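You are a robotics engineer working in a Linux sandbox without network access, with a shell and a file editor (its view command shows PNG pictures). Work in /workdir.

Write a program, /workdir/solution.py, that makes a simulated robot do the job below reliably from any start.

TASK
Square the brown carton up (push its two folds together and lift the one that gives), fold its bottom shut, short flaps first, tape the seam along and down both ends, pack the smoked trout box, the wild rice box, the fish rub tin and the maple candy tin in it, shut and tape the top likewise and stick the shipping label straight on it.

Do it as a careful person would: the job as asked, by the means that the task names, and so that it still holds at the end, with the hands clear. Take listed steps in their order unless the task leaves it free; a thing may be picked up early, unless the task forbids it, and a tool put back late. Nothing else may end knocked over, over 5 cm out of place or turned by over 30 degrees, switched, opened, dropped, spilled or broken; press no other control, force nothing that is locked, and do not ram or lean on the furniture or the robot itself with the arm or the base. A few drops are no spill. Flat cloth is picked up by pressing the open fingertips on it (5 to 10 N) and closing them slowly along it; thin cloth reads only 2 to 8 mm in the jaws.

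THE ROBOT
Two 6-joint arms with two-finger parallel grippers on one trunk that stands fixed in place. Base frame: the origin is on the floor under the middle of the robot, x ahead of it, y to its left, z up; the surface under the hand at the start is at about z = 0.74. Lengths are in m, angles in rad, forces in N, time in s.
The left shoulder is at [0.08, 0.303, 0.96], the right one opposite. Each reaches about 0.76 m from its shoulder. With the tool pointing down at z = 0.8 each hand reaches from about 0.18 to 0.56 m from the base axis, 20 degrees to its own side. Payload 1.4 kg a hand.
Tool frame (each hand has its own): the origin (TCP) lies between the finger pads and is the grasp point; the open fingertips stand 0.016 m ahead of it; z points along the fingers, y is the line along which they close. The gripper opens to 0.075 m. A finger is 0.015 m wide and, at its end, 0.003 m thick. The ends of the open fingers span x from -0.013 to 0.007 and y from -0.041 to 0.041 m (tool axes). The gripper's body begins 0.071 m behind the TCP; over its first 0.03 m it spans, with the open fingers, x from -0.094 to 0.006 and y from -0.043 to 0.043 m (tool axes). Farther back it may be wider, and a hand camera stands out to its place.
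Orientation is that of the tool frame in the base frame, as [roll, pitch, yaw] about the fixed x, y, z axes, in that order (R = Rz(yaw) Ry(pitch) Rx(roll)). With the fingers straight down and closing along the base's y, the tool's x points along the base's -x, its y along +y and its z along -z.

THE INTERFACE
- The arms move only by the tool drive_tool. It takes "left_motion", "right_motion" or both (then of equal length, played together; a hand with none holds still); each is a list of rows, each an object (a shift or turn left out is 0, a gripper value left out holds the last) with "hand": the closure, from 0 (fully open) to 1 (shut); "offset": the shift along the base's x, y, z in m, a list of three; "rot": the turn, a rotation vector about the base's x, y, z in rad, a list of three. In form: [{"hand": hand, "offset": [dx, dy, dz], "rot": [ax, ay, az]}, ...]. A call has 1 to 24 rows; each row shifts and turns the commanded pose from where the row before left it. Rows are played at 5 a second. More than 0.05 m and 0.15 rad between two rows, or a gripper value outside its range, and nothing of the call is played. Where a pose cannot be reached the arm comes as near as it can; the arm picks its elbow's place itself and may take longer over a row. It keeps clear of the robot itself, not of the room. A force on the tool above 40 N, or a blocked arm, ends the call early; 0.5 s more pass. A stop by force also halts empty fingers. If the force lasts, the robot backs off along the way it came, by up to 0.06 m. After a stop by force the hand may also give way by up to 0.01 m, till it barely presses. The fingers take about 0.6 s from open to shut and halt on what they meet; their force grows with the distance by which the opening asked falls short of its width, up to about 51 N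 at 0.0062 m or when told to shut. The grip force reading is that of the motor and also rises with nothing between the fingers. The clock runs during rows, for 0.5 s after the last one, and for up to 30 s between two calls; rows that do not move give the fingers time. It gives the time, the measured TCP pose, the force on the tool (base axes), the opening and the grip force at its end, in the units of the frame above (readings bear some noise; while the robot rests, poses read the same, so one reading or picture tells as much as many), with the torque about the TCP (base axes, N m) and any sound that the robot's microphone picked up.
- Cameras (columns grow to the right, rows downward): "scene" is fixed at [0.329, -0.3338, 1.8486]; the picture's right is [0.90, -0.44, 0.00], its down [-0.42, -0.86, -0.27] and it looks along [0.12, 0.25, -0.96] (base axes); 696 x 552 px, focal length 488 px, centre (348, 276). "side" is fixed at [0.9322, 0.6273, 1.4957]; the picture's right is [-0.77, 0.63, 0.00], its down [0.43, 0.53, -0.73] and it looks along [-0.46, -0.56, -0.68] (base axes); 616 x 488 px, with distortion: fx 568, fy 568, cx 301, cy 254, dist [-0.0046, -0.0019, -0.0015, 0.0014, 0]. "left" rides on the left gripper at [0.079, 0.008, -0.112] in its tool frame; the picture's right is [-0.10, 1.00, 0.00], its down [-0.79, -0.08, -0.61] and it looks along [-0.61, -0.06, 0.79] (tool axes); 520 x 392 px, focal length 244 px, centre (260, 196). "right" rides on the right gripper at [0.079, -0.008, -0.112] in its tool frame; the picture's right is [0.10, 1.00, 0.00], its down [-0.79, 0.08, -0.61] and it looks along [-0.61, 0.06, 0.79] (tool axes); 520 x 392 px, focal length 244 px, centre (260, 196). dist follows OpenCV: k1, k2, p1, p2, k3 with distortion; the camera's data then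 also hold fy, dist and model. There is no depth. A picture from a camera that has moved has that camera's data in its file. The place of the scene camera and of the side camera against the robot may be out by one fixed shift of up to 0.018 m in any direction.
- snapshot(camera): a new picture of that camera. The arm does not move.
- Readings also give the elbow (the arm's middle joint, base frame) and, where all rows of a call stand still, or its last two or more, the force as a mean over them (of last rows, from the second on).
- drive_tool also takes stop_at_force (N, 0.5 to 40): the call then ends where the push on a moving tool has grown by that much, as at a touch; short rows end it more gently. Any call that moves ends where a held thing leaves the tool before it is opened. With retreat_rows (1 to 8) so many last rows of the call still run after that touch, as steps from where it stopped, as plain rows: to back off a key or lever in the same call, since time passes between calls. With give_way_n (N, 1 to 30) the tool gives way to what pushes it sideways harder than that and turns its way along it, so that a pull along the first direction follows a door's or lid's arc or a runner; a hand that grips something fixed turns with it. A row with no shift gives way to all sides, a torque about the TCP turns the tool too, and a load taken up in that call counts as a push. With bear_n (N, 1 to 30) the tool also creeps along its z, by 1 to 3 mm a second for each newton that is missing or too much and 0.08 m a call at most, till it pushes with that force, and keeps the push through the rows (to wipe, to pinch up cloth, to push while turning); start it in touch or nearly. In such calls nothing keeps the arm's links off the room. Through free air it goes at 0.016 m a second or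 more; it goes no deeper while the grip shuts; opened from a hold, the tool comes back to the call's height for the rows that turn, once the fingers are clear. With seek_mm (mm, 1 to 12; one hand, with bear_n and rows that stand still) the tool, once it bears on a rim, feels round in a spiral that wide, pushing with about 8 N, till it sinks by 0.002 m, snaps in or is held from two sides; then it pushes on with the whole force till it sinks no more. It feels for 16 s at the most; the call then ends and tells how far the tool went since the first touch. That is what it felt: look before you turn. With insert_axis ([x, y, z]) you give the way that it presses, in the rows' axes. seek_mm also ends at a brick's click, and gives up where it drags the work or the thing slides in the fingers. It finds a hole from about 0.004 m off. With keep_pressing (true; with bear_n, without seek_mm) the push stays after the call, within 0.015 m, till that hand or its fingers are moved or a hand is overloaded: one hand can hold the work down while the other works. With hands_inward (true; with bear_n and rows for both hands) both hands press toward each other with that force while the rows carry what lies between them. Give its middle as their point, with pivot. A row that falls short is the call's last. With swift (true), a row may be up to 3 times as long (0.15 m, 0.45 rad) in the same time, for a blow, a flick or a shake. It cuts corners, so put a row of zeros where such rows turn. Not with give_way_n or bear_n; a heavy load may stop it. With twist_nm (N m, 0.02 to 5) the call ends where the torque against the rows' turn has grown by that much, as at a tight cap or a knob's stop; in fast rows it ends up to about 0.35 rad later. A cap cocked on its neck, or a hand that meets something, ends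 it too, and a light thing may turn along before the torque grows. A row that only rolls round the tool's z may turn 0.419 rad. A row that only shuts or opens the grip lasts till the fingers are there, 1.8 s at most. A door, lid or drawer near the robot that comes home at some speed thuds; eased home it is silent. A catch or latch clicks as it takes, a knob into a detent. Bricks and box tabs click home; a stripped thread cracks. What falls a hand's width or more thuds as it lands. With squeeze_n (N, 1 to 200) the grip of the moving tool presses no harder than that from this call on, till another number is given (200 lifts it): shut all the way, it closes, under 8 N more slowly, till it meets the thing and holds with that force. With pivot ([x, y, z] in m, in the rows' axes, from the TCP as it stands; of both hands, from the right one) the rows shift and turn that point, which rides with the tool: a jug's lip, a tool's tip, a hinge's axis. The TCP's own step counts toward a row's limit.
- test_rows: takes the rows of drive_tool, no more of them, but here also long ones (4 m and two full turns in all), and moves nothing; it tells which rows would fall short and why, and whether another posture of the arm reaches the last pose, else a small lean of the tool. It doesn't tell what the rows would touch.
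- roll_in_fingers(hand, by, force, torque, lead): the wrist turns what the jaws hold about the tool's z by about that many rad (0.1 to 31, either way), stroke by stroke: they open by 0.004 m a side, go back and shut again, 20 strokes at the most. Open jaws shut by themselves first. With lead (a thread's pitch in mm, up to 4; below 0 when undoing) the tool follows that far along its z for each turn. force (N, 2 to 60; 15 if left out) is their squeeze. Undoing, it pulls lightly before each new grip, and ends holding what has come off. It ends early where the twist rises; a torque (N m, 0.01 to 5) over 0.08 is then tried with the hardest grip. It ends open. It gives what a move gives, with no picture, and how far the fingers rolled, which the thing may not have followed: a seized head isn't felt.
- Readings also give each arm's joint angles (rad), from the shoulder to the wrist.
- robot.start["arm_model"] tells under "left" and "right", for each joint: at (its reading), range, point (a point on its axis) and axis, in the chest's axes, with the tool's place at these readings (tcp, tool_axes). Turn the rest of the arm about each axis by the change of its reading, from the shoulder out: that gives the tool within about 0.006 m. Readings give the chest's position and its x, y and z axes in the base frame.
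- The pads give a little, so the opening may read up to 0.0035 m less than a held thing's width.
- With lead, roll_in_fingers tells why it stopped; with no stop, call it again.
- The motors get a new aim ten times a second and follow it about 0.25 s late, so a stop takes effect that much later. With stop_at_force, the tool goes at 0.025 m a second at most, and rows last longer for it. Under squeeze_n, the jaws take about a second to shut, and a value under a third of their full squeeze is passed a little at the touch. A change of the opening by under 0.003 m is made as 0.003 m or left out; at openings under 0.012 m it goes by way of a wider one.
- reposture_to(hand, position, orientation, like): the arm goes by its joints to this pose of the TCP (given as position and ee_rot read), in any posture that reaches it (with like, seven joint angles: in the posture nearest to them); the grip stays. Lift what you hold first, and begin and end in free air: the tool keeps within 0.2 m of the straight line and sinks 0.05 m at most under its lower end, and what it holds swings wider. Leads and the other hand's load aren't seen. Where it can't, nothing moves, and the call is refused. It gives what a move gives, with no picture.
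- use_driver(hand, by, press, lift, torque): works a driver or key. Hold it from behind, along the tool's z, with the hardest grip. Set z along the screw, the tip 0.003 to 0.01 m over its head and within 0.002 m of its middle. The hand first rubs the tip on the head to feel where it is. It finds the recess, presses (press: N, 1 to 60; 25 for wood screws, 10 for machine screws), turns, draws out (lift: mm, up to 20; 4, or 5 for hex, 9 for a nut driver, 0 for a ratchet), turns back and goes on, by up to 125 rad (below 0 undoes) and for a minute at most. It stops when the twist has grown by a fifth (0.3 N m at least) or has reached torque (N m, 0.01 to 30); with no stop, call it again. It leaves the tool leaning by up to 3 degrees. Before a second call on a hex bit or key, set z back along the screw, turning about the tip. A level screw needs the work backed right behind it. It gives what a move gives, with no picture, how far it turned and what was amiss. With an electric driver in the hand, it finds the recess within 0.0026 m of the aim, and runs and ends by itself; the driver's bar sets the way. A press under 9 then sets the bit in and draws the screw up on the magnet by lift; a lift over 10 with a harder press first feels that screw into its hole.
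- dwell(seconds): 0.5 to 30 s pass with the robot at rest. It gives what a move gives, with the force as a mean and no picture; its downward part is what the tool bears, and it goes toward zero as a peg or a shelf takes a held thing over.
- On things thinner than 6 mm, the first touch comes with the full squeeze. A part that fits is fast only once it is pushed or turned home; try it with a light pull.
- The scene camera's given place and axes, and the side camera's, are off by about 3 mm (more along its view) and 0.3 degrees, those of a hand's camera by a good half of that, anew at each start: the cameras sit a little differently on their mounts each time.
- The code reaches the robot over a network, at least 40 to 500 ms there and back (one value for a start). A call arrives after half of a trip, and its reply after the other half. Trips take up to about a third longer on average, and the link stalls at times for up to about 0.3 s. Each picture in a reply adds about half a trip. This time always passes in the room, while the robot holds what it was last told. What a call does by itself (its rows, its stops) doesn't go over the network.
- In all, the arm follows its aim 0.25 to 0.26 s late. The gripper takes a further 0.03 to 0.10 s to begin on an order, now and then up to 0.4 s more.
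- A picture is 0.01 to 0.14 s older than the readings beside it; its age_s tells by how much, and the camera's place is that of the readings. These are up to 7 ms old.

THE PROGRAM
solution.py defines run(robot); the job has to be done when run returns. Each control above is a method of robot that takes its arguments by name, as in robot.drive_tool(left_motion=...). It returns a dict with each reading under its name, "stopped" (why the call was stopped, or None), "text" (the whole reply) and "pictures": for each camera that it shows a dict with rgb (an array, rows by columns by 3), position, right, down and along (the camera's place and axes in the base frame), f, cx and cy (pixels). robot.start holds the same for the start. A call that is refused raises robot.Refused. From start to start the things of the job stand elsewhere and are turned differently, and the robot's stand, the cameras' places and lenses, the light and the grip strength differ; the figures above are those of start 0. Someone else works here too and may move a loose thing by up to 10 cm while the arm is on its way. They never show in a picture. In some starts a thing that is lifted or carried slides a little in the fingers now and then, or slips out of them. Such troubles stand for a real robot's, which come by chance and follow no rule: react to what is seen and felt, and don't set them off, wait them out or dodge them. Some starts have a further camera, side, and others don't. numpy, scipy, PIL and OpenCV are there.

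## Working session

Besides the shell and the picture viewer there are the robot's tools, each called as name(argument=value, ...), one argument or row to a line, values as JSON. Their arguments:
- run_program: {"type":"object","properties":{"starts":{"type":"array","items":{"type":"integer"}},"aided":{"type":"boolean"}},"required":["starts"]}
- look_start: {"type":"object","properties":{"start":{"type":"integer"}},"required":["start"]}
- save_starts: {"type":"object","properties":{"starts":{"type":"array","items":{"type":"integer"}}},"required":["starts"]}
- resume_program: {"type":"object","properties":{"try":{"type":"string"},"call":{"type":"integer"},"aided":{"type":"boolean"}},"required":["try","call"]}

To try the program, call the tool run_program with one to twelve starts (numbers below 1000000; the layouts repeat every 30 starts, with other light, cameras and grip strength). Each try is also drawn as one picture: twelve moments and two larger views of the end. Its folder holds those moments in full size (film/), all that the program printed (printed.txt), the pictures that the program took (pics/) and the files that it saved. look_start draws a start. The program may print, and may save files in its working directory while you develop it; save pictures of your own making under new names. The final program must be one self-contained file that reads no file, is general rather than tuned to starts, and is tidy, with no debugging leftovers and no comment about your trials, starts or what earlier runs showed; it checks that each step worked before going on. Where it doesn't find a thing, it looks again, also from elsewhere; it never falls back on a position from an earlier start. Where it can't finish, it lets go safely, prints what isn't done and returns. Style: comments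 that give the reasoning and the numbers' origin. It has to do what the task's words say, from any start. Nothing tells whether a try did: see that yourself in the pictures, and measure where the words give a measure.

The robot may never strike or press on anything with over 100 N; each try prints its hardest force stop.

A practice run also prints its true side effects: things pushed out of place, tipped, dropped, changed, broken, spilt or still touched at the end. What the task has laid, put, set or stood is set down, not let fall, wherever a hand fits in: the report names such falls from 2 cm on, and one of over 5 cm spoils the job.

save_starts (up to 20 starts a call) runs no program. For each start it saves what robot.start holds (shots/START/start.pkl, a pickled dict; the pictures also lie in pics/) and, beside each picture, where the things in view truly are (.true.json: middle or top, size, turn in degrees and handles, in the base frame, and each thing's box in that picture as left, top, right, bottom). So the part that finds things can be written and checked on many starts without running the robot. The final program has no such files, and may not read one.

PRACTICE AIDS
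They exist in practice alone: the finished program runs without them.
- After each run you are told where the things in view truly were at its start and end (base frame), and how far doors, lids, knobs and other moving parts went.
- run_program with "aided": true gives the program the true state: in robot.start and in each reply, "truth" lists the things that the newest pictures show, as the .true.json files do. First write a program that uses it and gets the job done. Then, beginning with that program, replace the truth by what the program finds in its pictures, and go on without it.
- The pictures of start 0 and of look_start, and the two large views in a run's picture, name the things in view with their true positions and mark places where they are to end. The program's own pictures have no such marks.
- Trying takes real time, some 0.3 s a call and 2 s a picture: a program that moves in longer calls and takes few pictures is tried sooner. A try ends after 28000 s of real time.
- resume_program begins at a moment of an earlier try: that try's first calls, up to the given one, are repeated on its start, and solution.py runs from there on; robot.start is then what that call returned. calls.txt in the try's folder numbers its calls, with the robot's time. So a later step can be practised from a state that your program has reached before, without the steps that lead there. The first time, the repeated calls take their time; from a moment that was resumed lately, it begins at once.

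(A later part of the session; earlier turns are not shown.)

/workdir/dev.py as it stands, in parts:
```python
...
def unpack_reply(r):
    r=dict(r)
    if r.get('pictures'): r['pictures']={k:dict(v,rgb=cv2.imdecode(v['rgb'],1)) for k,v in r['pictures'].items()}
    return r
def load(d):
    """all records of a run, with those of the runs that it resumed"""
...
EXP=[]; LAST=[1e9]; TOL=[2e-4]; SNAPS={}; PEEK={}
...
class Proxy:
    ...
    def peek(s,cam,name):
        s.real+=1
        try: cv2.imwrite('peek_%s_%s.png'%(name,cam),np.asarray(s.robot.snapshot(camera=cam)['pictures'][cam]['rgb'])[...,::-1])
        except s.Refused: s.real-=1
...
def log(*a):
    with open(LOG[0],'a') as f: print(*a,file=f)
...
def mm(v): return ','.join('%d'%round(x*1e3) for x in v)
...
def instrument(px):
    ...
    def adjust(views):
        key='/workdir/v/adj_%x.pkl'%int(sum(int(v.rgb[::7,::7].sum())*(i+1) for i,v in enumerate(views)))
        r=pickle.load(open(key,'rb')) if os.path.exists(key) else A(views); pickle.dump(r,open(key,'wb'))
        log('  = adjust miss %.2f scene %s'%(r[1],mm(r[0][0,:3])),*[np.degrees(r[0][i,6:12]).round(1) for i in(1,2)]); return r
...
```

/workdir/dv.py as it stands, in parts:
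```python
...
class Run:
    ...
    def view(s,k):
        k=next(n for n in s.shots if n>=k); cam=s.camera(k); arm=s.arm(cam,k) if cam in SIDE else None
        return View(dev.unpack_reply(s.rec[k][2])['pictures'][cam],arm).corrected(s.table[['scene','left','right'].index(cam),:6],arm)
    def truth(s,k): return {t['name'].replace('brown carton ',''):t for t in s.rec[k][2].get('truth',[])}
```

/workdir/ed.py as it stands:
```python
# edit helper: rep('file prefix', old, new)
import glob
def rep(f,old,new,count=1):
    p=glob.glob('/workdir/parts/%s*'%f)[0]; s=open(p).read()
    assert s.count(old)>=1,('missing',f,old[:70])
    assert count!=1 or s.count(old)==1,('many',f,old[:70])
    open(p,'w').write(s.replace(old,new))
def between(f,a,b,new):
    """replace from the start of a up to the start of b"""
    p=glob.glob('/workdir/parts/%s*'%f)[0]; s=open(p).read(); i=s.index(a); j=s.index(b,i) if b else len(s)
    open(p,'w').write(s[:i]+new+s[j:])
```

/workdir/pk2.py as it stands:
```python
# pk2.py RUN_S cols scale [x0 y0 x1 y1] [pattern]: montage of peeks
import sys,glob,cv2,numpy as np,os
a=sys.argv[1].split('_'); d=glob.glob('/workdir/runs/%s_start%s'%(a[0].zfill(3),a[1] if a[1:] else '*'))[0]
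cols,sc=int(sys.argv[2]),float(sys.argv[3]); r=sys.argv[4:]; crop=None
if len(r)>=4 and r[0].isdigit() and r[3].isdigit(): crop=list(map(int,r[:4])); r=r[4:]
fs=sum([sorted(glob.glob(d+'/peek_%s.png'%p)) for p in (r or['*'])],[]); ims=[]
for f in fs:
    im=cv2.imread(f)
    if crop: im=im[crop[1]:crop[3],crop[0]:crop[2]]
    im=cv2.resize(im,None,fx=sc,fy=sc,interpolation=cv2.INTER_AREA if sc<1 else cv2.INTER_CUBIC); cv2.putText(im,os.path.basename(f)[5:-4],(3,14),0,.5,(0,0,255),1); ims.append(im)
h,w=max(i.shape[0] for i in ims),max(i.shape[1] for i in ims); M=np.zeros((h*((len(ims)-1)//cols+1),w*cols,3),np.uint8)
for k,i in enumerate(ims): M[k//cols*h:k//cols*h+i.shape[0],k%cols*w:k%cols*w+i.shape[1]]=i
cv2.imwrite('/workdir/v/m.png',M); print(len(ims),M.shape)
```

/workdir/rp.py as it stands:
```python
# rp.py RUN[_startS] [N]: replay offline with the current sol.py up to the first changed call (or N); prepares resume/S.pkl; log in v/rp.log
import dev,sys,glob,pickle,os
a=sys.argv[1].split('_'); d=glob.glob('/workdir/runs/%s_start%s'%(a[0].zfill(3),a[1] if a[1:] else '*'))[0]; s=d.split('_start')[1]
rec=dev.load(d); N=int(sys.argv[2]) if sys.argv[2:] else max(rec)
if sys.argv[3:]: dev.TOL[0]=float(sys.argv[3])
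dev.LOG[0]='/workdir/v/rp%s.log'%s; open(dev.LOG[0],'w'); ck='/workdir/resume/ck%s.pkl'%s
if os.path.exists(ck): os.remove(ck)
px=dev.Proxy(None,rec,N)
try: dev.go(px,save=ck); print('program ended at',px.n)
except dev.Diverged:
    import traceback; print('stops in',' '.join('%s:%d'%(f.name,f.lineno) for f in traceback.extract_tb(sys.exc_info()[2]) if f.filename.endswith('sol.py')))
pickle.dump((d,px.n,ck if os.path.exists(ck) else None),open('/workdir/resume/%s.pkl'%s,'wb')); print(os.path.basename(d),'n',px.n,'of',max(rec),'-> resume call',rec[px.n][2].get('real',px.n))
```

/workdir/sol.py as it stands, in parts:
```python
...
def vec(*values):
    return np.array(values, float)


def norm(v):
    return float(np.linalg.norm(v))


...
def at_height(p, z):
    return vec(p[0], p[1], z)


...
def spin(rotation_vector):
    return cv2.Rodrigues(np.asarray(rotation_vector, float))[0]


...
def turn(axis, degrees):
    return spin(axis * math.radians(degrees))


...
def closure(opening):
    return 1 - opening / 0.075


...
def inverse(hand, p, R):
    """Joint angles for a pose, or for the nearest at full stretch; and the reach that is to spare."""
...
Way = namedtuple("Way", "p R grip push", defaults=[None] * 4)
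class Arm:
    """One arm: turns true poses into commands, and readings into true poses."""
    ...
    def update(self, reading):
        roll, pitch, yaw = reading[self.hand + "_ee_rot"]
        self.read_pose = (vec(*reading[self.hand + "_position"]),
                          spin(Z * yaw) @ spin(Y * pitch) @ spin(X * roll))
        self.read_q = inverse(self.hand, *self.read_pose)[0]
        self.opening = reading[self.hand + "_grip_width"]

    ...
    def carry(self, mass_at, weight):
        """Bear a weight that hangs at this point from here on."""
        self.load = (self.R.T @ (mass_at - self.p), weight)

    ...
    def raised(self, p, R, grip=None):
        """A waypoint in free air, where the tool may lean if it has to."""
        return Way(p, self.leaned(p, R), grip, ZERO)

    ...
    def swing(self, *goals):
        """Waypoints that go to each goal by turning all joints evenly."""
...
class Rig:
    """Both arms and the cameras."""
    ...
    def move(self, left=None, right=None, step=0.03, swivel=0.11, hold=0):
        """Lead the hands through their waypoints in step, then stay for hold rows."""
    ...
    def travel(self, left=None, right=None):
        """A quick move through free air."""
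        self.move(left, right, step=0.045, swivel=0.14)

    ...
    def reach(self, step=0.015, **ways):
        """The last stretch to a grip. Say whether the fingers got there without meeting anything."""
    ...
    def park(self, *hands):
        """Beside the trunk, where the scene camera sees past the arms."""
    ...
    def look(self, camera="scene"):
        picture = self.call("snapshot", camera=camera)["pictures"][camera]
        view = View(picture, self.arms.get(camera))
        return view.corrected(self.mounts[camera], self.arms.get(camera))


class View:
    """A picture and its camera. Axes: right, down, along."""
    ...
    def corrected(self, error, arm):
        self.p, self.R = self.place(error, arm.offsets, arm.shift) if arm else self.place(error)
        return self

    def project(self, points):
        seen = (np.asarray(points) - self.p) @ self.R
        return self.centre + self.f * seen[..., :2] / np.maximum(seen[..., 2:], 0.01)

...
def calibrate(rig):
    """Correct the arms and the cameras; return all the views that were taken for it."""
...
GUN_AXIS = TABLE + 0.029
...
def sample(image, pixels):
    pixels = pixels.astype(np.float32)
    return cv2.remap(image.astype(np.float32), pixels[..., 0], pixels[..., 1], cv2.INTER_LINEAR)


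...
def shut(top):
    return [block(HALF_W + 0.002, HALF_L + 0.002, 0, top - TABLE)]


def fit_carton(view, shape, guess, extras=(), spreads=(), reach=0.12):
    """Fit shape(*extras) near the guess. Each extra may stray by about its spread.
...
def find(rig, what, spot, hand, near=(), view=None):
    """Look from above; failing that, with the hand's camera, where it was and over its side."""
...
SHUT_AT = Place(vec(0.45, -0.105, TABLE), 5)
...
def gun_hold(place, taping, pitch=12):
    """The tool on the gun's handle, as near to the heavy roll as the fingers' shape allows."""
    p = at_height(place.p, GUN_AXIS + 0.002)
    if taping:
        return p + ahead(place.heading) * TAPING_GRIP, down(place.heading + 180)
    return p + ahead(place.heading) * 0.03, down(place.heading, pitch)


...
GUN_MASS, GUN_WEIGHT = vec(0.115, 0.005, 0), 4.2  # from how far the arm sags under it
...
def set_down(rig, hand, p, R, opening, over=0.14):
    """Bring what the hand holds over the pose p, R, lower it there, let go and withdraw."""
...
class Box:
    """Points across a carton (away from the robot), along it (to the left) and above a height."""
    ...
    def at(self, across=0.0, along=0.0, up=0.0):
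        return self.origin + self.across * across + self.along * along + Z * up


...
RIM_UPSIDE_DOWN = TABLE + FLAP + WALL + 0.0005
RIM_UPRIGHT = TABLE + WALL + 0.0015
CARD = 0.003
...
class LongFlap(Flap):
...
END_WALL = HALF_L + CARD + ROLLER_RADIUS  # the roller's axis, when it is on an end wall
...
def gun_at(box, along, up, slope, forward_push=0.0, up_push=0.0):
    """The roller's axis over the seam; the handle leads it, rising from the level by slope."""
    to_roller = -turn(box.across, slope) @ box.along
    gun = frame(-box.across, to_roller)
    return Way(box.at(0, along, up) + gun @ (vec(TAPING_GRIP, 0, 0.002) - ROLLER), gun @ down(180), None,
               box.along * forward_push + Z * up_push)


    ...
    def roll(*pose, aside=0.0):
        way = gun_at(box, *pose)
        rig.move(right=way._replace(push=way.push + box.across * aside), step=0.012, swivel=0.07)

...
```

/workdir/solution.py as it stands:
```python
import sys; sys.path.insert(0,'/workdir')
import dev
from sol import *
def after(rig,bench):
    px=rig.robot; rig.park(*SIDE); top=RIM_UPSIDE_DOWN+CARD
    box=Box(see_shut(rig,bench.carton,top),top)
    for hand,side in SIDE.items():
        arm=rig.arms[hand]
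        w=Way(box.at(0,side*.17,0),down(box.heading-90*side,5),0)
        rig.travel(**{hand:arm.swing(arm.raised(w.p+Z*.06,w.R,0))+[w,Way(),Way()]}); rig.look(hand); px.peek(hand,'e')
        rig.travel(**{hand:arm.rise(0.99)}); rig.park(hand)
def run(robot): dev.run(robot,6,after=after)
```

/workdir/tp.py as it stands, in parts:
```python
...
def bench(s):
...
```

View /workdir/v/m.png

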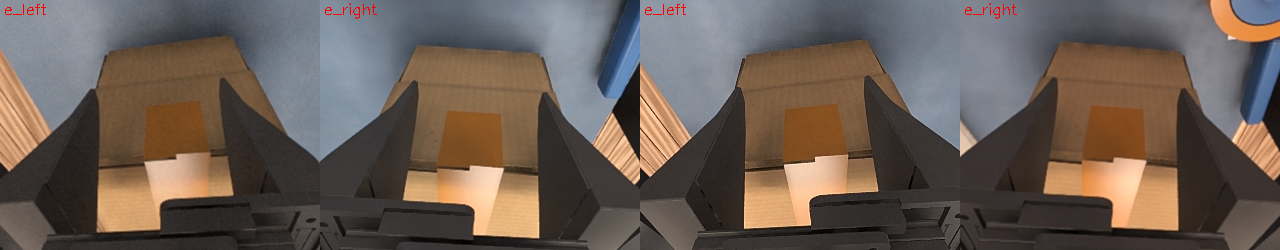

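```bash
cd /workdir && ./st 089_10 9 | sed 's/ T\[[^]]*\]//' | cut -c1-130; for s in 0 2 5 14 16 19 22 10 23 21 9; do echo $s $(grep -h 'take_gun:1155' runs/089_start$s/log.txt | sed 's/.*R\[\([^ ]*\) .*G [^ ]* y[-0-9]* /\1 /'); done
```

```text
471 = fit_carton (446,-108 h3.7 () 0.731) T
472 = spot_gun 518,-322 h-70.5 T -
474 gun:1148 R[2,-2,1 r0 w55.1] G 518,-316,769 y-70 t0 
476 = still_there True 
477 reach:380 R[1,-2,1 r0 w55.1] 
478 gun:1151 R[1,-2,0 r0 w21.9] G 518,-316,769 y-70 t0 
479 gun:1155 R[-2,-1,-7 r1 w21.9] G 516,-318,892 y-71 t19 
480 seam:1760 R[0,-2,-3 r1 w21.9] G 453,-334,1099 y28 t97 
481 tape:1717 R[-1,-2,-4 r1 w21.9] G 454,-302,1020 y33 t96 
484 tape:1719 R[-1,-2,0 r0 w21.9] G 452,-279,1023 y26 t97 
485 tape:1721 R[-2,-1,-1 r1 w21.9] G 451,-279,1022 y28 t97 
486 tape:1721 R[-6,-1,-16 r3 w21.9] G 449,-279,1034 y40 t94 heard: rip, snap, rip
487 tape:1721 R[-5,-1,-18 r4 w21.9] D81 G 449,-279,1055 y43 t94 
488 tape:1723 R[0,4,8 r3 w21.9] G 446,-244,1099 y-13 t99 heard: rip
489 tape:1724 R[-1,-2,-2 r0 w21.9] G 444,-217,1109 y-51 t97 
490 tape:1725 R[-2,-3,-3 r1 w21.9] G 441,-173,1104 y-63 t96 
491 tape:1727 R[-1,-1,-5 r1 w21.9] G 442,-172,1091 y-67 t95 heard: rip
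492 tape:1727 R[-1,-4,-5 r1 w21.9] G 441,-150,1091 y-67 t96 heard: rip
493 tape:1727 R[0,-4,-6 r2 w21.9] G 440,-119,1091 y-69 t95 heard: rip
495 tape:1730 L[-1,0,-4 r1] c 448,-108,792 h4.1 w92 G 440,-119,1091 y-69 t95 
496 tape:1731 R[0,-4,-6 r1 w21.9] G 432,18,1071 y-76 t95 heard: rip
497 tape:1732 R[0,-3,-3 r2 w21.9] G 424,161,1020 y-79 t94 heard: snap
498 tape:1733 R[-1,-3,4 r1 w21.9] G 419,209,999 y-79 t94 
499 tape:1734 R[-1,-5,3 r1 w21.9] G 418,267,905 y-81 t92 
500 tape:1735 R[-2,-4,3 r1 w21.9] G 419,269,864 y-81 t91 
501 tape:1736 L[-2,2,0 r0] G 419,269,864 y-81 t91 
503 tape:1738 L[3,-3,5 r1] D96 G 418,269,864 y-81 t91 
504 tape:1739 R[-2,-5,-12 r2 w21.9] G 416,257,845 y-81 t91 
505 tape:1740 R[3,-9,-11 r3 w21.9] G 421,252,848 y-82 t91 
506 tape:1741 R[5,-10,-2 r2 w21.9] G 424,252,825 y-83 t91 
507 tape:1742 R[2,-8,-3 r2 w21.9] G 424,255,822 y-82 t91 
509 tape:1743 L[-1,2,-2 r0] G 424,255,822 y-82 t91 
510 tape:1747 R[0,-4,-7 r1 w21.9] G 419,219,925 y-79 t94 
511 tape:1747 R[1,-5,-5 r0 w21.9] G 423,152,995 y-75 t96 
512 tape:1747 R[0,-4,2 r1 w21.9] G 422,190,1005 y-75 t96 
513 tape:1747 R[-1,-4,3 r1 w21.9] G 418,239,1007 y-75 t96 
== 513 FAILED the tape was not cut @tape_top:1781 seam:1761 lay_tape:1749
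0 -1,-2,-2 t1 -2,0,-1 t0 -2,-2,-2 t0 -2,0,-2 t1
2 0,2,-1 t0 -4,-2,0 t1 -3,-1,-1 t1 -3,3,-1 t0
5 -3,1,-1 t1 -2,-3,0 t0 -1,-2,-1 t0 -3,-1,-2 t0
14 0,1,-6 t1 -1,1,-2 t35 -3,0,-1 t34 -2,3,0 t1
16 -3,1,0 t0 -3,0,2 t0 -3,0,2 t0 -3,-3,0 t1
19 -2,-2,0 t0 -2,-1,2 t0 -4,0,-1 t0 -6,-1,-1 t0
22 -1,-3,-2 t1 -3,0,0 t0 -1,0,0 t0 -1,-1,-1 t0
10 -1,-1,-4 t1 -2,-1,-8 t20 -2,-1,-7 t19
23 -3,-2,-4 t1 -3,-1,-1 t0
21 -2,-1,-4 t1
9 0,-1,-3 t1
```

```bash
cd /workdir && ./py -c "
import dev
rec=dev.load('runs/089_start10')
for n in (478,479,480,481):
    print([t for t in rec[n][2]['truth'] if 'gun' in t['name']])
print([t for t in rec[330][2]['truth'] if 'rice' in t['name']])
"; grep -h -i -E 'slip|slid' runs/089_start*/printed.txt runs/089_start*/calls.txt | head -3
```

```text
[{'name': 'blue tape gun', 'centre': [0.567, -0.398, 0.769], 'size': [0.307, 0.125, 0.058], 'yaw': -70.0, 'tilt': 0, 'foot_top_z': [0.74, 0.798], 'handles': [[0.518, -0.316, 0.769]]}]
[{'name': 'blue tape gun', 'centre': [0.561, -0.399, 0.912], 'size': [0.307, 0.125, 0.058], 'yaw': -71.0, 'tilt': 19, 'foot_top_z': [0.842, 0.983], 'handles': [[0.516, -0.318, 0.892]]}]
[{'name': 'blue tape gun', 'centre': [0.465, -0.346, 1.005], 'size': [0.307, 0.125, 0.058], 'yaw': 28.0, 'tilt': 97, 'foot_top_z': [0.846, 1.164], 'handles': [[0.453, -0.334, 1.099]]}]
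[{'name': 'blue tape gun', 'centre': [0.465, -0.313, 0.927], 'size': [0.307, 0.125, 0.058], 'yaw': 33.0, 'tilt': 96, 'foot_top_z': [0.767, 1.086], 'handles': [[0.454, -0.302, 1.02]]}]
[{'name': 'wild rice box', 'centre': [0.4, 0.508, 0.758], 'size': [0.1, 0.05, 0.036], 'yaw': -179.0, 'tilt': 0, 'foot_top_z': [0.74, 0.776]}]
```

```bash
cd /workdir && git init -q 2>/dev/null; cp parts/80_tape.py /tmp/80_new.py; ./py - <<'E'
from ed import *
between('80','    for up in (-0.062, -0.049','    # Pressed, the roller','''    for up in (-0.062, -0.035, -0.012):
        roll(-END_WALL, up, 93, 7, aside=-1.5)
''')
E
./mk; ./py rp.py 089_10 480; cat > solution.py <<'E'
import sys; sys.path.insert(0,'/workdir')
import dev
from sol import *
def exp(rig,L):
    px=rig.robot; bench=L['bench']
    def pk(n):
        rig.look('right'); px.peek('right',n); dev.log(n,px.n,[t for t in px.truth.values() if 'gun' in t['name']])
    pk('a')
    rig.move(right=L['beside']); set_down(rig,'right',*gun_hold(bench.stand,True),0.055,over=0.16)
    rig.park('right'); g=find(rig,'gun',spot_gun,'right',[bench.stand.p]); p,R=gun_hold(g,True); arm=rig.right
    rig.travel(right=arm.swing(arm.raised(p + Z * 0.17, R, closure(0.055))) + [arm.raised(p + Z * 0.07, R)]); rig.reach(right=Way(p,R)); rig.move(right=Way(grip=1)); pk('b')
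    arm.carry(at_height(g.p, GUN_AXIS) + turn(Z, g.heading) @ GUN_MASS, GUN_WEIGHT)
    rig.move(right=[arm.raised(p + Z * 0.04, R), arm.raised(p + Z * 0.14, R)], step=0.02); pk('c')
    rig.move(right=[L['beside'], gun_at(L['level_box'], -0.18, -0.04, 93)], swivel=0.1); pk('d')
dev.EXP.append(exp)
def run(robot): dev.run(robot,99)
E
```

```text
stops in tape_top:1781 tape_seam:1761 lay_tape:1717 roll:1714 move:319 play:337 call:292
089_start10 n 480 of 515 -> resume call 480
```

resume_program(
  try="089_start10",
  call=480,
  aided=true,
)

```text
start 10: the program ran to its end; ended at 956 s after 25 calls; force stops 0; side effects: post carton back top is still touched; post carton front top is still touched; post gun is still touched; picture: runs/094_start10/film.png
truly, at the start (base frame, m): brown carton middle [0.398, 0.083, 0.742], turned -86.0 degrees; smoked trout box middle [0.381, 0.377, 0.754], turned 40.0 degrees; brown carton inside top [0.354, 0.08, 0.823], turned -86.0 degrees; wild rice box middle [0.443, 0.261, 0.758], turned -160.0 degrees; fish rub tin middle [0.597, 0.423, 0.759], turned 168.0 degrees; maple candy tin middle [0.632, 0.306, 0.759], turned 35.0 degrees; shipping label middle [0.397, -0.43, 0.815], turned -128.0 degrees; brown carton back bottom flap middle [0.317, -0.082, 0.751], turned to 0.0 degrees (shut 90.0, open 0.0); brown carton back wall middle [0.409, -0.076, 0.751], turned to 178.0 degrees (shut 90.0, open 0.0); brown carton front bottom flap middle [0.307, 0.077, 0.742], turned to 0.0 degrees (shut 90.0, open 0.0); brown carton left bottom flap middle [0.309, 0.108, 0.748], turned to 0.0 degrees (shut 90.0, open 0.0); brown carton left wall middle [0.396, 0.113, 0.748], turned to 2.0 degrees (shut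 90.0, open 0.0); brown carton back top flap middle [0.5, -0.07, 0.751], turned to 0.0 degrees (shut 90.0, open 0.0); brown carton front top flap middle [0.489, 0.089, 0.742], turned to 0.0 degrees (shut 90.0, open 0.0); brown carton left top flap middle [0.484, 0.119, 0.748], turned to 0.0 degrees (shut 90.0, open 0.0); blue tape gun middle [0.547, -0.233, 0.769], turned 3.0 degrees
truly, at the end (base frame, m): brown carton middle [0.53, -0.104, 0.792], turned -86.0 degrees; smoked trout box middle [0.444, -0.107, 0.757], turned 5.0 degrees; brown carton inside top [0.448, -0.11, 0.748], turned -86.0 degrees; wild rice box middle [0.446, -0.104, 0.789], turned -175.0 degrees; fish rub tin middle [0.41, -0.039, 0.767], turned 83.0 degrees; maple candy tin middle [0.489, -0.032, 0.767], turned -52.0 degrees; shipping label middle [0.397, -0.43, 0.815], turned -128.0 degrees; brown carton left top flap middle [0.441, -0.037, 0.839], turned to 90.0 degrees (shut 90.0, open 0.0); blue tape gun middle [0.463, -0.346, 1.006], turned 31.0 degrees; brown carton left wall middle [0.44, 0.004, 0.792], turned to 91.9 degrees (shut 90.0, open 0.0); brown carton back top flap middle [0.407, -0.108, 0.843], turned to 89.5 degrees (shut 90.0, open 0.0); brown carton front top flap middle [0.489, -0.107, 0.843], turned to 90.3 degrees (shut 90.0, open 0.0); brown carton left bottom flap middle [0.441, -0.037, 0.745], turned to 89.7 degrees (shut 90.0, open 0.0); brown carton back wall middle [0.366, -0.111, 0.792], turned to 88.1 degrees (shut 90.0, open 0.0); brown carton back bottom flap middle [0.407, -0.108, 0.742], turned to 90.0 degrees (shut 90.0, open 0.0); brown carton right top flap middle [0.454, -0.179, 0.836], turned to 94.9 degrees (shut 90.0, open 0.0)
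truly, parts that move: brown carton back bottom flap turns from 90 (shut) to 0 (open) degrees: 0 at the start, -19.3 to 90.4 on the way, 90 at the end; brown carton back wall turns from 90 (shut) to 0 (open) degrees: 178 at the start, 45 to 178 on the way, 88.1 at the end; brown carton front bottom flap turns from 90 (shut) to 0 (open) degrees: 0 at the start, 0 to 90.3 on the way, 90 at the end; brown carton left bottom flap turns from 90 (shut) to 0 (open) degrees: 0 at the start, -5 to 127.4 on the way, 89.7 at the end; brown carton left wall turns from 90 (shut) to 0 (open) degrees: 2 at the start, 2 to 135 on the way, 91.9 at the end; brown carton back top flap turns from 90 (shut) to 0 (open) degrees: 0 at the start, -1.6 to 90.3 on the way, 89.5 at the end; brown carton front top flap turns from 90 (shut) to 0 (open) degrees: 0 at the start, -2.2 to 90.4 on the way, 90.3 at the end; brown carton left top flap turns from 90 (shut) to 0 (open) degrees: 0 at the start, -5.3 to 124.5 on the way, 90 at the end
```

```bash
cd /workdir && cp /tmp/80_new.py parts/80_tape.py && ./mk && grep -E '^[abcd] ' runs/094_start10/log.txt | cut -c1-260; ./py pk2.py 094_10 2 1
```

```text
a 481 [{'name': 'blue tape gun', 'centre': [0.465, -0.346, 1.005], 'size': [0.307, 0.125, 0.058], 'yaw': 28.0, 'tilt': 97, 'foot_top_z': [0.846, 1.164], 'handles': [[0.453, -0.334, 1.098]]}]
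b 497 [{'name': 'blue tape gun', 'centre': [0.572, -0.399, 0.769], 'size': [0.307, 0.125, 0.058], 'yaw': -69.0, 'tilt': 0, 'foot_top_z': [0.74, 0.798], 'handles': [[0.523, -0.318, 0.769]]}]
c 499 [{'name': 'blue tape gun', 'centre': [0.566, -0.401, 0.913], 'size': [0.307, 0.125, 0.058], 'yaw': -70.0, 'tilt': 19, 'foot_top_z': [0.844, 0.982], 'handles': [[0.52, -0.32, 0.893]]}]
d 501 [{'name': 'blue tape gun', 'centre': [0.463, -0.346, 1.006], 'size': [0.307, 0.125, 0.058], 'yaw': 31.0, 'tilt': 96, 'foot_top_z': [0.847, 1.164], 'handles': [[0.453, -0.334, 1.099]]}]
4 (784, 1040, 3)
```

View /workdir/v/m.png

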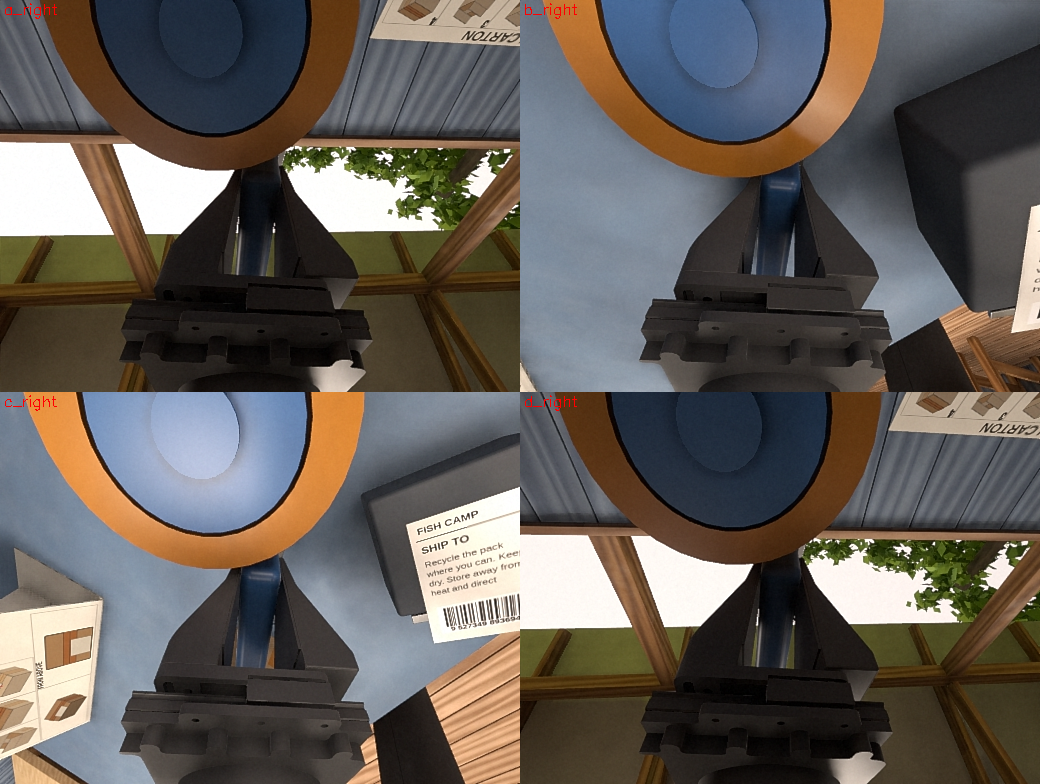

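```bash
cd /workdir && cat > pth.py <<'E'
import dev,sys,glob
from sol import *
np.set_printoptions(precision=3,suppress=True,linewidth=200)
for spec in sys.argv[1:]:
    r_,s_,a,b=spec.split('_'); d=glob.glob('/workdir/runs/%s_start%s'%(r_.zfill(3),s_))[0]; rec=dev.load(d)
    A=Arm('right',rec[0][2]); p,R=A.read_pose
    for n in range(1,int(b)+1):
        c,ar,r=rec[n]
        if c!='drive_tool': continue
        for i,row in enumerate(ar.get('right_motion',[])):
            p=p+vec(*row['offset']); R=spin(vec(*row['rot']))@R
            if n>=int(a) and i%2==0: print(n,i,p,'roller',p+R@vec(.183,-.033*-1,0),'q',np.degrees(inverse('right',p,R)[0]).round())
        A.update(r)
        if r['stopped']: p,R=A.read_pose
        if n>=int(a): print(n,r['time'],r['right_grasp_force'])
E
./py pth.py 089_10_479_480; ./py pth.py 089_10_262_263 | head -8; ls runs/089_start10/pics | grep scene | tail -3
```

```text
479 0 [ 0.547 -0.376  0.791] roller [ 0.579 -0.559  0.803] q [  -4.   48.   -8.   43.   -2. -114.]
479 2 [ 0.557 -0.379  0.822] roller [ 0.585 -0.561  0.85 ] q [  -3.   40.    3.   29.   -5. -114.]
479 4 [ 0.559 -0.379  0.848] roller [ 0.581 -0.56   0.886] q [  -3.   32.   15.   14.   -6. -114.]
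479 6 [ 0.558 -0.379  0.893] roller [ 0.58 -0.56  0.93] q [  -3.   27.   11.   22.   -6. -114.]
479 8 [ 0.554 -0.379  0.934] roller [ 0.576 -0.56   0.971] q [  -3.   23.    7.   30.   -6. -114.]
479 905.0 52.0
480 0 [ 0.548 -0.38   0.96 ] roller [ 0.563 -0.564  0.982] q [  -4.   19.    8.   30.   -1. -111.]
480 2 [ 0.539 -0.38   0.981] roller [ 0.545 -0.566  0.976] q [  -7.   12.   14.   24.    6. -106.]
480 4 [ 0.53  -0.38   1.002] roller [ 0.529 -0.563  0.971] q [ -9.   6.  20.  17.  13. -99.]
480 6 [ 0.52  -0.379  1.024] roller [ 0.516 -0.556  0.966] q [-11.   0.  27.   9.  19. -91.]
480 8 [ 0.509 -0.379  1.045] roller [ 0.506 -0.545  0.962] q [-13.  -5.  33.  -0.  23. -82.]
480 10 [ 0.496 -0.378  1.067] roller [ 0.498 -0.529  0.96 ] q [-15. -10.  39. -10.  26. -71.]
480 12 [ 0.483 -0.377  1.088] roller [ 0.492 -0.511  0.959] q [-16. -15.  45. -21.  27. -60.]
480 14 [ 0.469 -0.378  1.108] roller [ 0.487 -0.492  0.962] q [-16. -19.  50. -32.  24. -48.]
480 16 [ 0.456 -0.373  1.127] roller [ 0.489 -0.464  0.968] q [-15. -22.  55. -42.  20. -37.]
480 18 [ 0.451 -0.366  1.125] roller [ 0.491 -0.426  0.953] q [-14. -23.  58. -47.  17. -26.]
480 20 [ 0.453 -0.351  1.11 ] roller [ 0.49  -0.374  0.929] q [-12. -22.  59. -50.  15. -15.]
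480 22 [ 0.453 -0.336  1.097] roller [ 0.488 -0.32   0.915] q [-10. -20.  61. -53.  13.  -3.]
480 910.6 52.0
262 0 [ 0.548 -0.379  0.959] roller [ 0.564 -0.563  0.983] q [  -4.   19.    8.   30.   -1. -112.]
262 2 [ 0.537 -0.379  0.979] roller [ 0.54  -0.565  0.978] q [  -6.   12.   16.   23.    5. -106.]
262 4 [ 0.525 -0.379  0.999] roller [ 0.52  -0.563  0.973] q [ -8.   5.  23.  16.  10. -99.]
262 6 [ 0.512 -0.379  1.02 ] roller [ 0.502 -0.557  0.968] q [-10.  -1.  29.   8.  15. -91.]
262 8 [ 0.497 -0.379  1.04 ] roller [ 0.487 -0.548  0.963] q [-12.  -8.  36.  -1.  19. -82.]
262 10 [ 0.482 -0.378  1.061] roller [ 0.474 -0.534  0.96 ] q [-13. -14.  42. -10.  21. -73.]
262 12 [ 0.466 -0.38   1.08 ] roller [ 0.462 -0.52   0.958] q [-14. -19.  48. -19.  20. -62.]
262 14 [ 0.45  -0.379  1.099] roller [ 0.454 -0.5    0.959] q [-14. -24.  53. -28.  18. -52.]
507_scene.png
550_scene.json
550_scene.png
```

```bash
cd /workdir && cat > moved.py <<'E'
# moved.py RUN: things that moved while no hand held or was near them
import dev,sys,glob,re
from sol import *
for d in sorted(glob.glob('/workdir/runs/%s_start*'%sys.argv[1].zfill(3))):
    rec=dev.load(d); last={}; o=[]; hist=[]
    for n in sorted(rec):
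        r=rec[n][2]
        if 'left_position' in r: hist.append((n,vec(*r['left_position']),vec(*r['right_position']),r['time']))
        for t in r.get('truth',[]):
            nm=t['name']
            if nm.startswith('brown carton ') : continue
            c=vec(*t['centre'])
            if nm in last and norm(c-last[nm][1])>.012:
                n0=last[nm][0]; near=min(min(norm(l-x),norm(rr-x)) for k,l,rr,_ in hist if k>=n0-1 for x in(c,last[nm][1]))
                if near>(.2 if 'carton' in nm or 'gun' in nm else .07) and not(c[0]<.56 and abs(c[1]+.05)<.17 and n>300 and 'gun' not in nm): o.append('%d-%d %.0fs %s %s near %.2f'%(n0,n,hist[-1][3],nm[:12],dev.mm(c-last[nm][1]),near))
            last[nm]=(n,c)
    print(d.split('/')[-1],o)
E
./py moved.py 089; ./lg 089_19 330 345 | cut -c1-200
```

```text
089_start0 ['136-137 306s brown carton -26,-22,8 near 0.20', '138-139 309s brown carton 14,-1,1 near 0.20']
089_start10 ['172-173 338s brown carton -22,-20,7 near 0.20', '174-175 340s brown carton 14,-1,2 near 0.20']
089_start12 ['160-161 337s brown carton -16,4,27 near 0.21', '164-165 343s brown carton -21,-20,7 near 0.21', '166-167 345s brown carton 14,-1,3 near 0.20']
089_start14 ['179-180 340s brown carton 15,-2,2 near 0.20']
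089_start16 ['144-145 276s brown carton -20,-18,8 near 0.20', '146-147 278s brown carton 15,-2,2 near 0.20']
089_start19 ['124-125 307s brown carton -25,-25,7 near 0.21', '126-127 309s brown carton 15,-2,2 near 0.20']
089_start2 ['149-150 310s brown carton -21,-27,7 near 0.20', '151-152 312s brown carton 15,-2,1 near 0.20']
089_start21 ['149-150 294s brown carton -21,-28,8 near 0.20']
089_start22 ['120-121 259s brown carton -25,-23,7 near 0.21', '122-123 261s brown carton 15,-2,2 near 0.21']
089_start23 []
089_start5 ['177-178 338s brown carton -27,-23,9 near 0.21', '179-180 340s brown carton 14,-1,2 near 0.21']
089_start9 []
331 = still_there True 
332 reach:380 L[3,1,2 r0 w74.6] 
334 take_good:1217 L[0,0,-1 r0 w51.5] | 394,17,758 y-179 t0 | 399,22,790 y-179 t0 | 481,428,759 y-85 t0 | 502,335,759 y-58 t0 
336 take_good:1221 L[2,-1,-1 r0] | 394,17,758 y-179 t0 | 399,22,790 y-179 t0 | 481,433,759 y-77 t0 | 502,335,759 y-58 t0 
337 take_good:1224 L[0,0,0 r0] 
338 take_good:1224 L[0,0,0 r0 w74.9] 
339 take_good:1225 L[0,-2,-7 r1 w74.9] 
340 look_at_goods:1202 L[1,-2,-2 r1 w74.9] 
341 = spot_good 477,430 h-7.9 fish T 481,433,759 y-77 t0
341 = spot_good 498,332 h8.2 maple T 502,335,759 y-58 t0
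342 = fit_carton (402,18 h0.4 (0.469 -35.8 -4.06 -0.156 -1) 0.84) T 
343 take_good:1213 L[1,0,1 r1 w74.9] 
344 = still_there True 
345 reach:380 L[0,0,1 r1 w74.9] 
```

```bash
cd /workdir && cat > views.py <<'E'
# views.py RUN[_S] pattern: replay with the recorded replies (no comparison) is not possible after changes, so rebuild calibrated views from the log's calibration
import dev,sys,glob,re,pickle,os
from sol import *
import sol
def calibrated(d):
    """a Rig with the run's calibration, and the records"""
    rec=dev.load(d); px=dev.Proxy(None,rec,max(rec)); rig=Rig(px)
    def adj(views):
        key='/workdir/v/adj_%x.pkl'%int(sum(int(v.rgb[::7,::7].sum())*(i+1) for i,v in enumerate(views))); return pickle.load(open(key,'rb'))
    sol.adjust=adj; dev.TOL[0]=1; calibrate(rig); return rig,rec
def view_at(rig,rec,n):
    m=max(k for k in rec if k<=n and 'left_position' in rec[k][2])
    for a in rig.arms.values(): a.update(rec[m][2])
    cam=rec[n][1]['camera']; v=View(dev.unpack_reply(rec[n][2])['pictures'][cam],rig.arms.get(cam))
    return v.corrected(rig.mounts[cam],rig.arms.get(cam))
def truth_at(rec,n): return {t['name'].replace('brown carton ',''):t for t in rec[n][2].get('truth',[])}
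def step_call(d,k):
    m=re.search(r'^== %d .*call (\d+)'%k,open(d+'/log.txt').read(),re.M); return int(m.group(1)) if m else None
def next_snap(rec,n,cam='scene'): return min(k for k in rec if k>n and rec[k][0]=='snapshot' and rec[k][1]['camera']==cam)
E
cat > t1.py <<'E'
from views import *
np.set_printoptions(precision=2,suppress=True,linewidth=220)
ims=[]
def chroma(view):
    logs=np.log(cv2.GaussianBlur(view.rgb.astype(np.float32),(0,0),0.7)+8)
    return np.dstack([logs[...,0]-logs[...,2],logs[...,1]-(logs[...,0]+logs[...,2])/2,logs.mean(-1)])
for s in (0,2,5,14,16,19,22,10):
    d='runs/089_start%d'%s; rig,rec=calibrated(d)
    for k,top in((6,RIM_UPSIDE_DOWN+CARD),(10,RIM_UPRIGHT+CARD)):
        n=step_call(d,k)
        if not n: continue
        v=view_at(rig,rec,next_snap(rec,n)); pl,_,m=fit_carton(v,lambda:shut(top),SHUT_AT); box=Box(pl,top)
        G=np.array([[box.at(a,l) for l in np.arange(-.12,.12,.001)] for a in np.arange(.09,-.09,-.001)])
        ims.append(np.clip(sample(v.rgb,v.project(G)),0,255).astype(np.uint8)[...,::-1])
        C=chroma(v); P=lambda a:sample(C,v.project(np.array([[box.at(a,l) for l in np.linspace(-.09,.09,7)]])))[0]
        D=P(0.008)-(P(.05)+P(-.05))/2; print(s,k,'warm',D[:,0],'green',D[:,1].mean().round(2),'light',D[:,2].mean().round(2))
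while len(ims)%5: ims.append(ims[0]*0)
cv2.imwrite('v/m.png',np.vstack([np.hstack(ims[i:i+5]) for i in range(0,len(ims),5)]))
E
./py t1.py
```

```text
0 6 warm [0.09 0.13 0.21 0.3  0.39 0.49 0.57] green 0.02 light -0.05
0 10 warm [0.13 0.15 0.21 0.29 0.35 0.45 0.54] green 0.02 light -0.05
2 6 warm [0.61 0.59 0.57 0.55 0.58 0.58 0.61] green 0.1 light -0.2
2 10 warm [0.6  0.57 0.54 0.55 0.54 0.56 0.58] green 0.09 light -0.19
5 6 warm [0.76 0.8  0.79 0.75 0.68 0.69 0.66] green 0.16 light -0.27
5 10 warm [0.78 0.77 0.77 0.77 0.69 0.61 0.63] green 0.15 light -0.27
14 6 warm [0.36 0.32 0.28 0.29 0.29 0.32 0.37] green 0.02 light -0.05
14 10 warm [0.32 0.27 0.26 0.24 0.26 0.31 0.33] green 0.02 light -0.04
16 6 warm [0.7  0.68 0.68 0.69 0.69 0.67 0.74] green 0.13 light -0.26
16 10 warm [0.01 0.66 0.65 0.65 0.64 0.63 0.7 ] green 0.1 light -0.24
19 6 warm [0.78 0.73 0.7  0.7  0.69 0.68 0.72] green 0.15 light -0.27
19 10 warm [0.79 0.7  0.67 0.66 0.67 0.68 0.7 ] green 0.15 light -0.26
22 6 warm [0.8  0.77 0.73 0.69 0.68 0.68 0.68] green 0.15 light -0.28
22 10 warm [0.81 0.75 0.72 0.68 0.67 0.64 0.67] green 0.14 light -0.29
10 6 warm [0.53 0.45 0.36 0.24 0.17 0.11 0.09] green 0.01 light -0.04
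```

View /workdir/v/m.png

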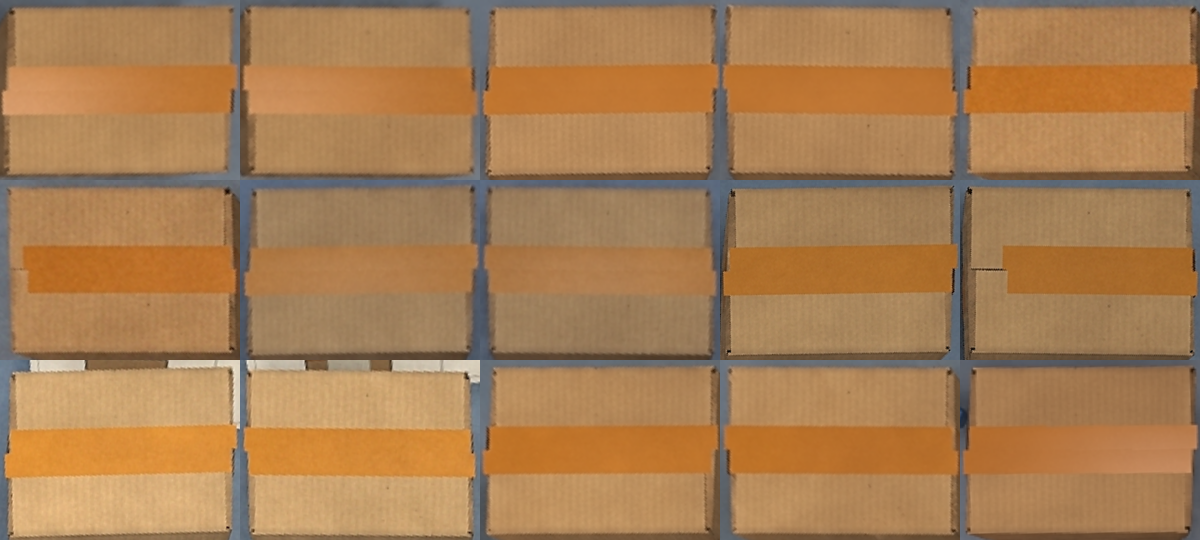

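```bash
cd /workdir && cat > t2.py <<'E'
from views import *
np.set_printoptions(precision=2,suppress=True,linewidth=220)
def meas(view,box,points):
    logs=np.log(cv2.GaussianBlur(view.rgb.astype(np.float32),(0,0),1.0)+8)
    c=sample(logs,view.project([[p+box.across*a for p in points] for a in (-0.042,-0.009,0.009,0.042)]))
    st=c[1:3,None]-c[None,::3]; st-=0.6*st.mean(-1,keepdims=True)
    return np.linalg.norm(st,axis=-1).min((0,1))
for s,k in ((0,6),(14,10),(16,10),(5,10),(10,6)):
    d='runs/089_start%d'%s; rig,rec=calibrated(d); top=CARD+(RIM_UPSIDE_DOWN if k==6 else RIM_UPRIGHT)
    v=view_at(rig,rec,next_snap(rec,step_call(d,k))); pl,_,m=fit_carton(v,lambda:shut(top),SHUT_AT); box=Box(pl,top)
    print(s,k,meas(v,box,[box.at(0,l) for l in np.linspace(-.098,.098,13)]))
for d,top in (('runs/090_start0',RIM_UPRIGHT+CARD),('runs/091_start2',RIM_UPRIGHT+CARD),('runs/092_start0',RIM_UPSIDE_DOWN+CARD),('runs/093_start23',RIM_UPSIDE_DOWN+CARD)):
    rig,rec=calibrated(d); n=max(k for k in rec if rec[k][0]=='snapshot' and rec[k][1]['camera']=='scene'); v=view_at(rig,rec,n); pl,_,m=fit_carton(v,lambda:shut(top),SHUT_AT); box=Box(pl,top)
    for h,side in SIDE.items():
        k=max(k for k in rec if rec[k][0]=='snapshot' and rec[k][1]['camera']==h)
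        print(d[5:],h,meas(view_at(rig,rec,k),box,[box.at(0,side*(HALF_L+CARD),-u) for u in np.arange(.01,.1,.01)]))
E
./py t2.py; ./lg 089_12 205 262 | grep -v still | sed 's/ t90 / /; s/ w9[0-9]//' | cut -c1-140 | head -48
```

```text
0 6 [0.09 0.08 0.08 0.09 0.11 0.15 0.19 0.23 0.28 0.31 0.36 0.4  0.43]
14 10 [0.24 0.21 0.2  0.18 0.17 0.16 0.16 0.15 0.16 0.18 0.19 0.22 0.23]
16 10 [0.01 0.01 0.49 0.48 0.46 0.48 0.5  0.5  0.49 0.49 0.5  0.51 0.54]
5 10 [0.01 0.6  0.59 0.57 0.59 0.53 0.52 0.49 0.51 0.49 0.48 0.48 0.45]
10 6 [0.42 0.36 0.33 0.28 0.24 0.19 0.15 0.12 0.1  0.08 0.07 0.08 0.09]
090_start0 left [0.27 0.41 0.46 0.47 0.46 0.5  0.5  0.52 0.51]
090_start0 right [0.06 0.05 0.02 0.01 0.53 0.52 0.08 0.   0.  ]
091_start2 left [0.37 0.39 0.43 0.46 0.49 0.5  0.53 0.51 0.49]
091_start2 right [0.09 0.08 0.04 0.03 0.22 0.52 0.18 0.02 0.12]
092_start0 left [0.25 0.42 0.45 0.46 0.47 0.49 0.38 0.03 0.03]
092_start0 right [0.44 0.44 0.44 0.48 0.49 0.47 0.03 0.02 0.  ]
093_start23 left [0.46 0.46 0.46 0.45 0.49 0.47 0.01 0.01 0.01]
093_start23 right [0.45 0.45 0.45 0.49 0.51 0.5  0.01 0.01 0.01]
205 fold_far_flap:1620 R[-3,2,-2 r1 w49.6] 
208 fold_far_flap:1622 R[3,-1,-6 r1 w49.6] c 448,-106,872 h5.6 w89 B[97 95 3 1] 
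209 press_over:1593 L[-2,2,4 r0 w35.3] R[-3,0,-8 r2 w49.9] c 442,-106,871 h2.1 B[96 95 2 13] 
210 press_over:1593 L[-3,1,4 r1 w35.3] R[-1,1,-7 r1 w50.2] c 440,-107,871 h1.8 B[96 95 3 23] 
211 press_over:1593 L[-5,1,4 r1 w35.3] R[12,0,1 r3 w50.2] c 438,-108,871 h0.8 B[96 95 3 24] T[0 - 2 -] 
212 press_over:1593 L[-5,1,4 r1 w35.3] R[15,1,4 r4 w50.2] c 438,-108,871 h0.8 B[96 95 3 25] T[0 - 2 -] 
213 press_over:1593 L[-5,1,3 r2 w35.3] R[12,1,3 r3 w50.2] c 438,-109,871 h0.8 B[96 95 3 29] T[0 - 2 -] 
214 press_over:1593 L[-5,1,4 r2 w35.3] R[8,1,2 r3 w50.2] c 438,-109,871 h0.8 B[96 95 3 39] T[0 - 2 -] 
215 press_over:1593 L[-4,1,4 r1 w35.3] R[-11,-1,-14 r4 w49.9] c 438,-108,871 h0.8 B[96 95 3 80] 
216 press_over:1593 L[2,0,5 r1 w35.0] R[-21,-6,-17 r7 w49.3] c 455,-108,871 h2.6 B[96 95 -3 91] T[0 - -5 -] 
217 press_over:1604 L[2,0,5 r1 w35.0] R[-3,1,1 r1 w49.0] c 455,-108,871 h1.5 B[96 95 -5 86] T[0 - -4 -] 
218 fold_far_flap:1624 R[-3,2,-2 r1 w49.6] c 452,-108,871 h1.8 B[96 95 -2 49] 
220 see_while_held:1560 R[-2,0,-5 r1 w49.6] c 450,-108,871 h1.8 B[96 95 -2 49] 
221 = fit_carton (454,-109 h2.0 (-3.12 49 98.9 93.3 2) 0.86) T c 450,-108,871 h1.8 B[96 95 -2 49]
223 fold_far_flap:1620 R[-4,1,-7 r2 w49.6] 
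225 fold_far_flap:1622 R[8,1,7 r3 w49.6] c 448,-109,871 h1.8 B[95 95 1 58] 
226 press_over:1593 L[5,1,4 r1 w35.3] R[-29,4,-18 r8 w49.9] c 450,-110,871 h1.3 B[95 95 -0 73] 
227 press_over:1604 L[4,-1,5 r1 w35.0] R[1,3,3 r1 w49.6] c 450,-110,871 h1.3 B[95 95 -0 63] 
228 fold_far_flap:1624 R[-3,2,-6 r1 w49.6] c 450,-110,871 h1.3 B[95 95 0 49] 
230 see_while_held:1560 R[-4,3,-3 r1 w49.6] c 450,-110,871 h1.3 B[95 95 -0 49] 
231 = fit_carton (452,-110 h1.6 (-1.72 48.8 97.3 93 2) 0.86) T c 450,-110,871 h1.3 B[95 95 -0 49]
233 fold_far_flap:1620 R[-4,1,-9 r2 w49.6] 
236 fold_far_flap:1622 R[9,1,7 r3 w49.6] c 448,-110,871 h1.0 B[95 95 0 59] 
237 press_over:1593 L[5,0,4 r1 w35.3] R[-28,5,-18 r8 w49.9] c 449,-110,871 h1.0 B[95 95 -0 72] 
238 press_over:1604 L[4,0,5 r1 w35.0] R[2,3,3 r1 w49.6] c 449,-110,871 h1.0 B[95 95 -0 63] 
239 fold_far_flap:1624 R[-2,1,-7 r1 w49.6] c 448,-110,871 h0.8 B[95 95 0 49] 
241 see_while_held:1560 R[-2,1,-4 r1 w49.6] 
242 = fit_carton (452,-110 h1.2 (-1.56 49.4 97.3 93 2) 0.86) T c 448,-110,871 h0.8 B[95 95 0 49]
244 fold_far_flap:1620 R[-4,2,-8 r1 w49.6] 
247 fold_far_flap:1622 R[8,1,6 r3 w49.6] c 446,-110,871 h0.8 B[95 95 0 59] 
248 press_over:1593 L[5,0,4 r1 w35.3] R[-28,4,-17 r8 w49.9] c 448,-111,871 h0.3 B[95 95 -0 72] 
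249 press_over:1604 L[4,-1,5 r1 w35.0] R[2,1,2 r1 w49.6] c 448,-111,871 h0.3 B[95 95 -0 63] 
250 fold_far_flap:1624 R[-2,1,-7 r1 w49.6] c 448,-111,871 h0.5 B[95 95 -0 49] 
252 see_while_held:1560 R[-2,2,-3 r1 w49.6] 
253 = fit_carton (451,-111 h0.7 (-1.72 49.4 97.8 93 1.75) 0.859) T c 448,-111,871 h0.5 B[95 95 -0 49]
255 fold_far_flap:1620 R[-3,2,-11 r2 w49.6] 
257 fold_far_flap:1622 R[8,1,8 r3 w49.6] c 446,-112,871 h0.3 B[95 95 0 59] 
258 press_over:1593 L[5,0,4 r1 w35.3] R[-28,5,-16 r8 w49.9] c 448,-112,871 h0.0 B[95 95 -0 71] 
259 press_over:1604 L[4,-1,5 r1 w35.0] R[3,3,3 r1 w49.6] c 448,-112,871 h0.0 B[95 95 -0 62] 
260 fold_far_flap:1624 R[-2,1,-8 r1 w49.6] c 448,-112,871 h0.0 B[95 95 -0 49] 
262 see_while_held:1560 R[-3,1,-5 r2 w49.6] 
```

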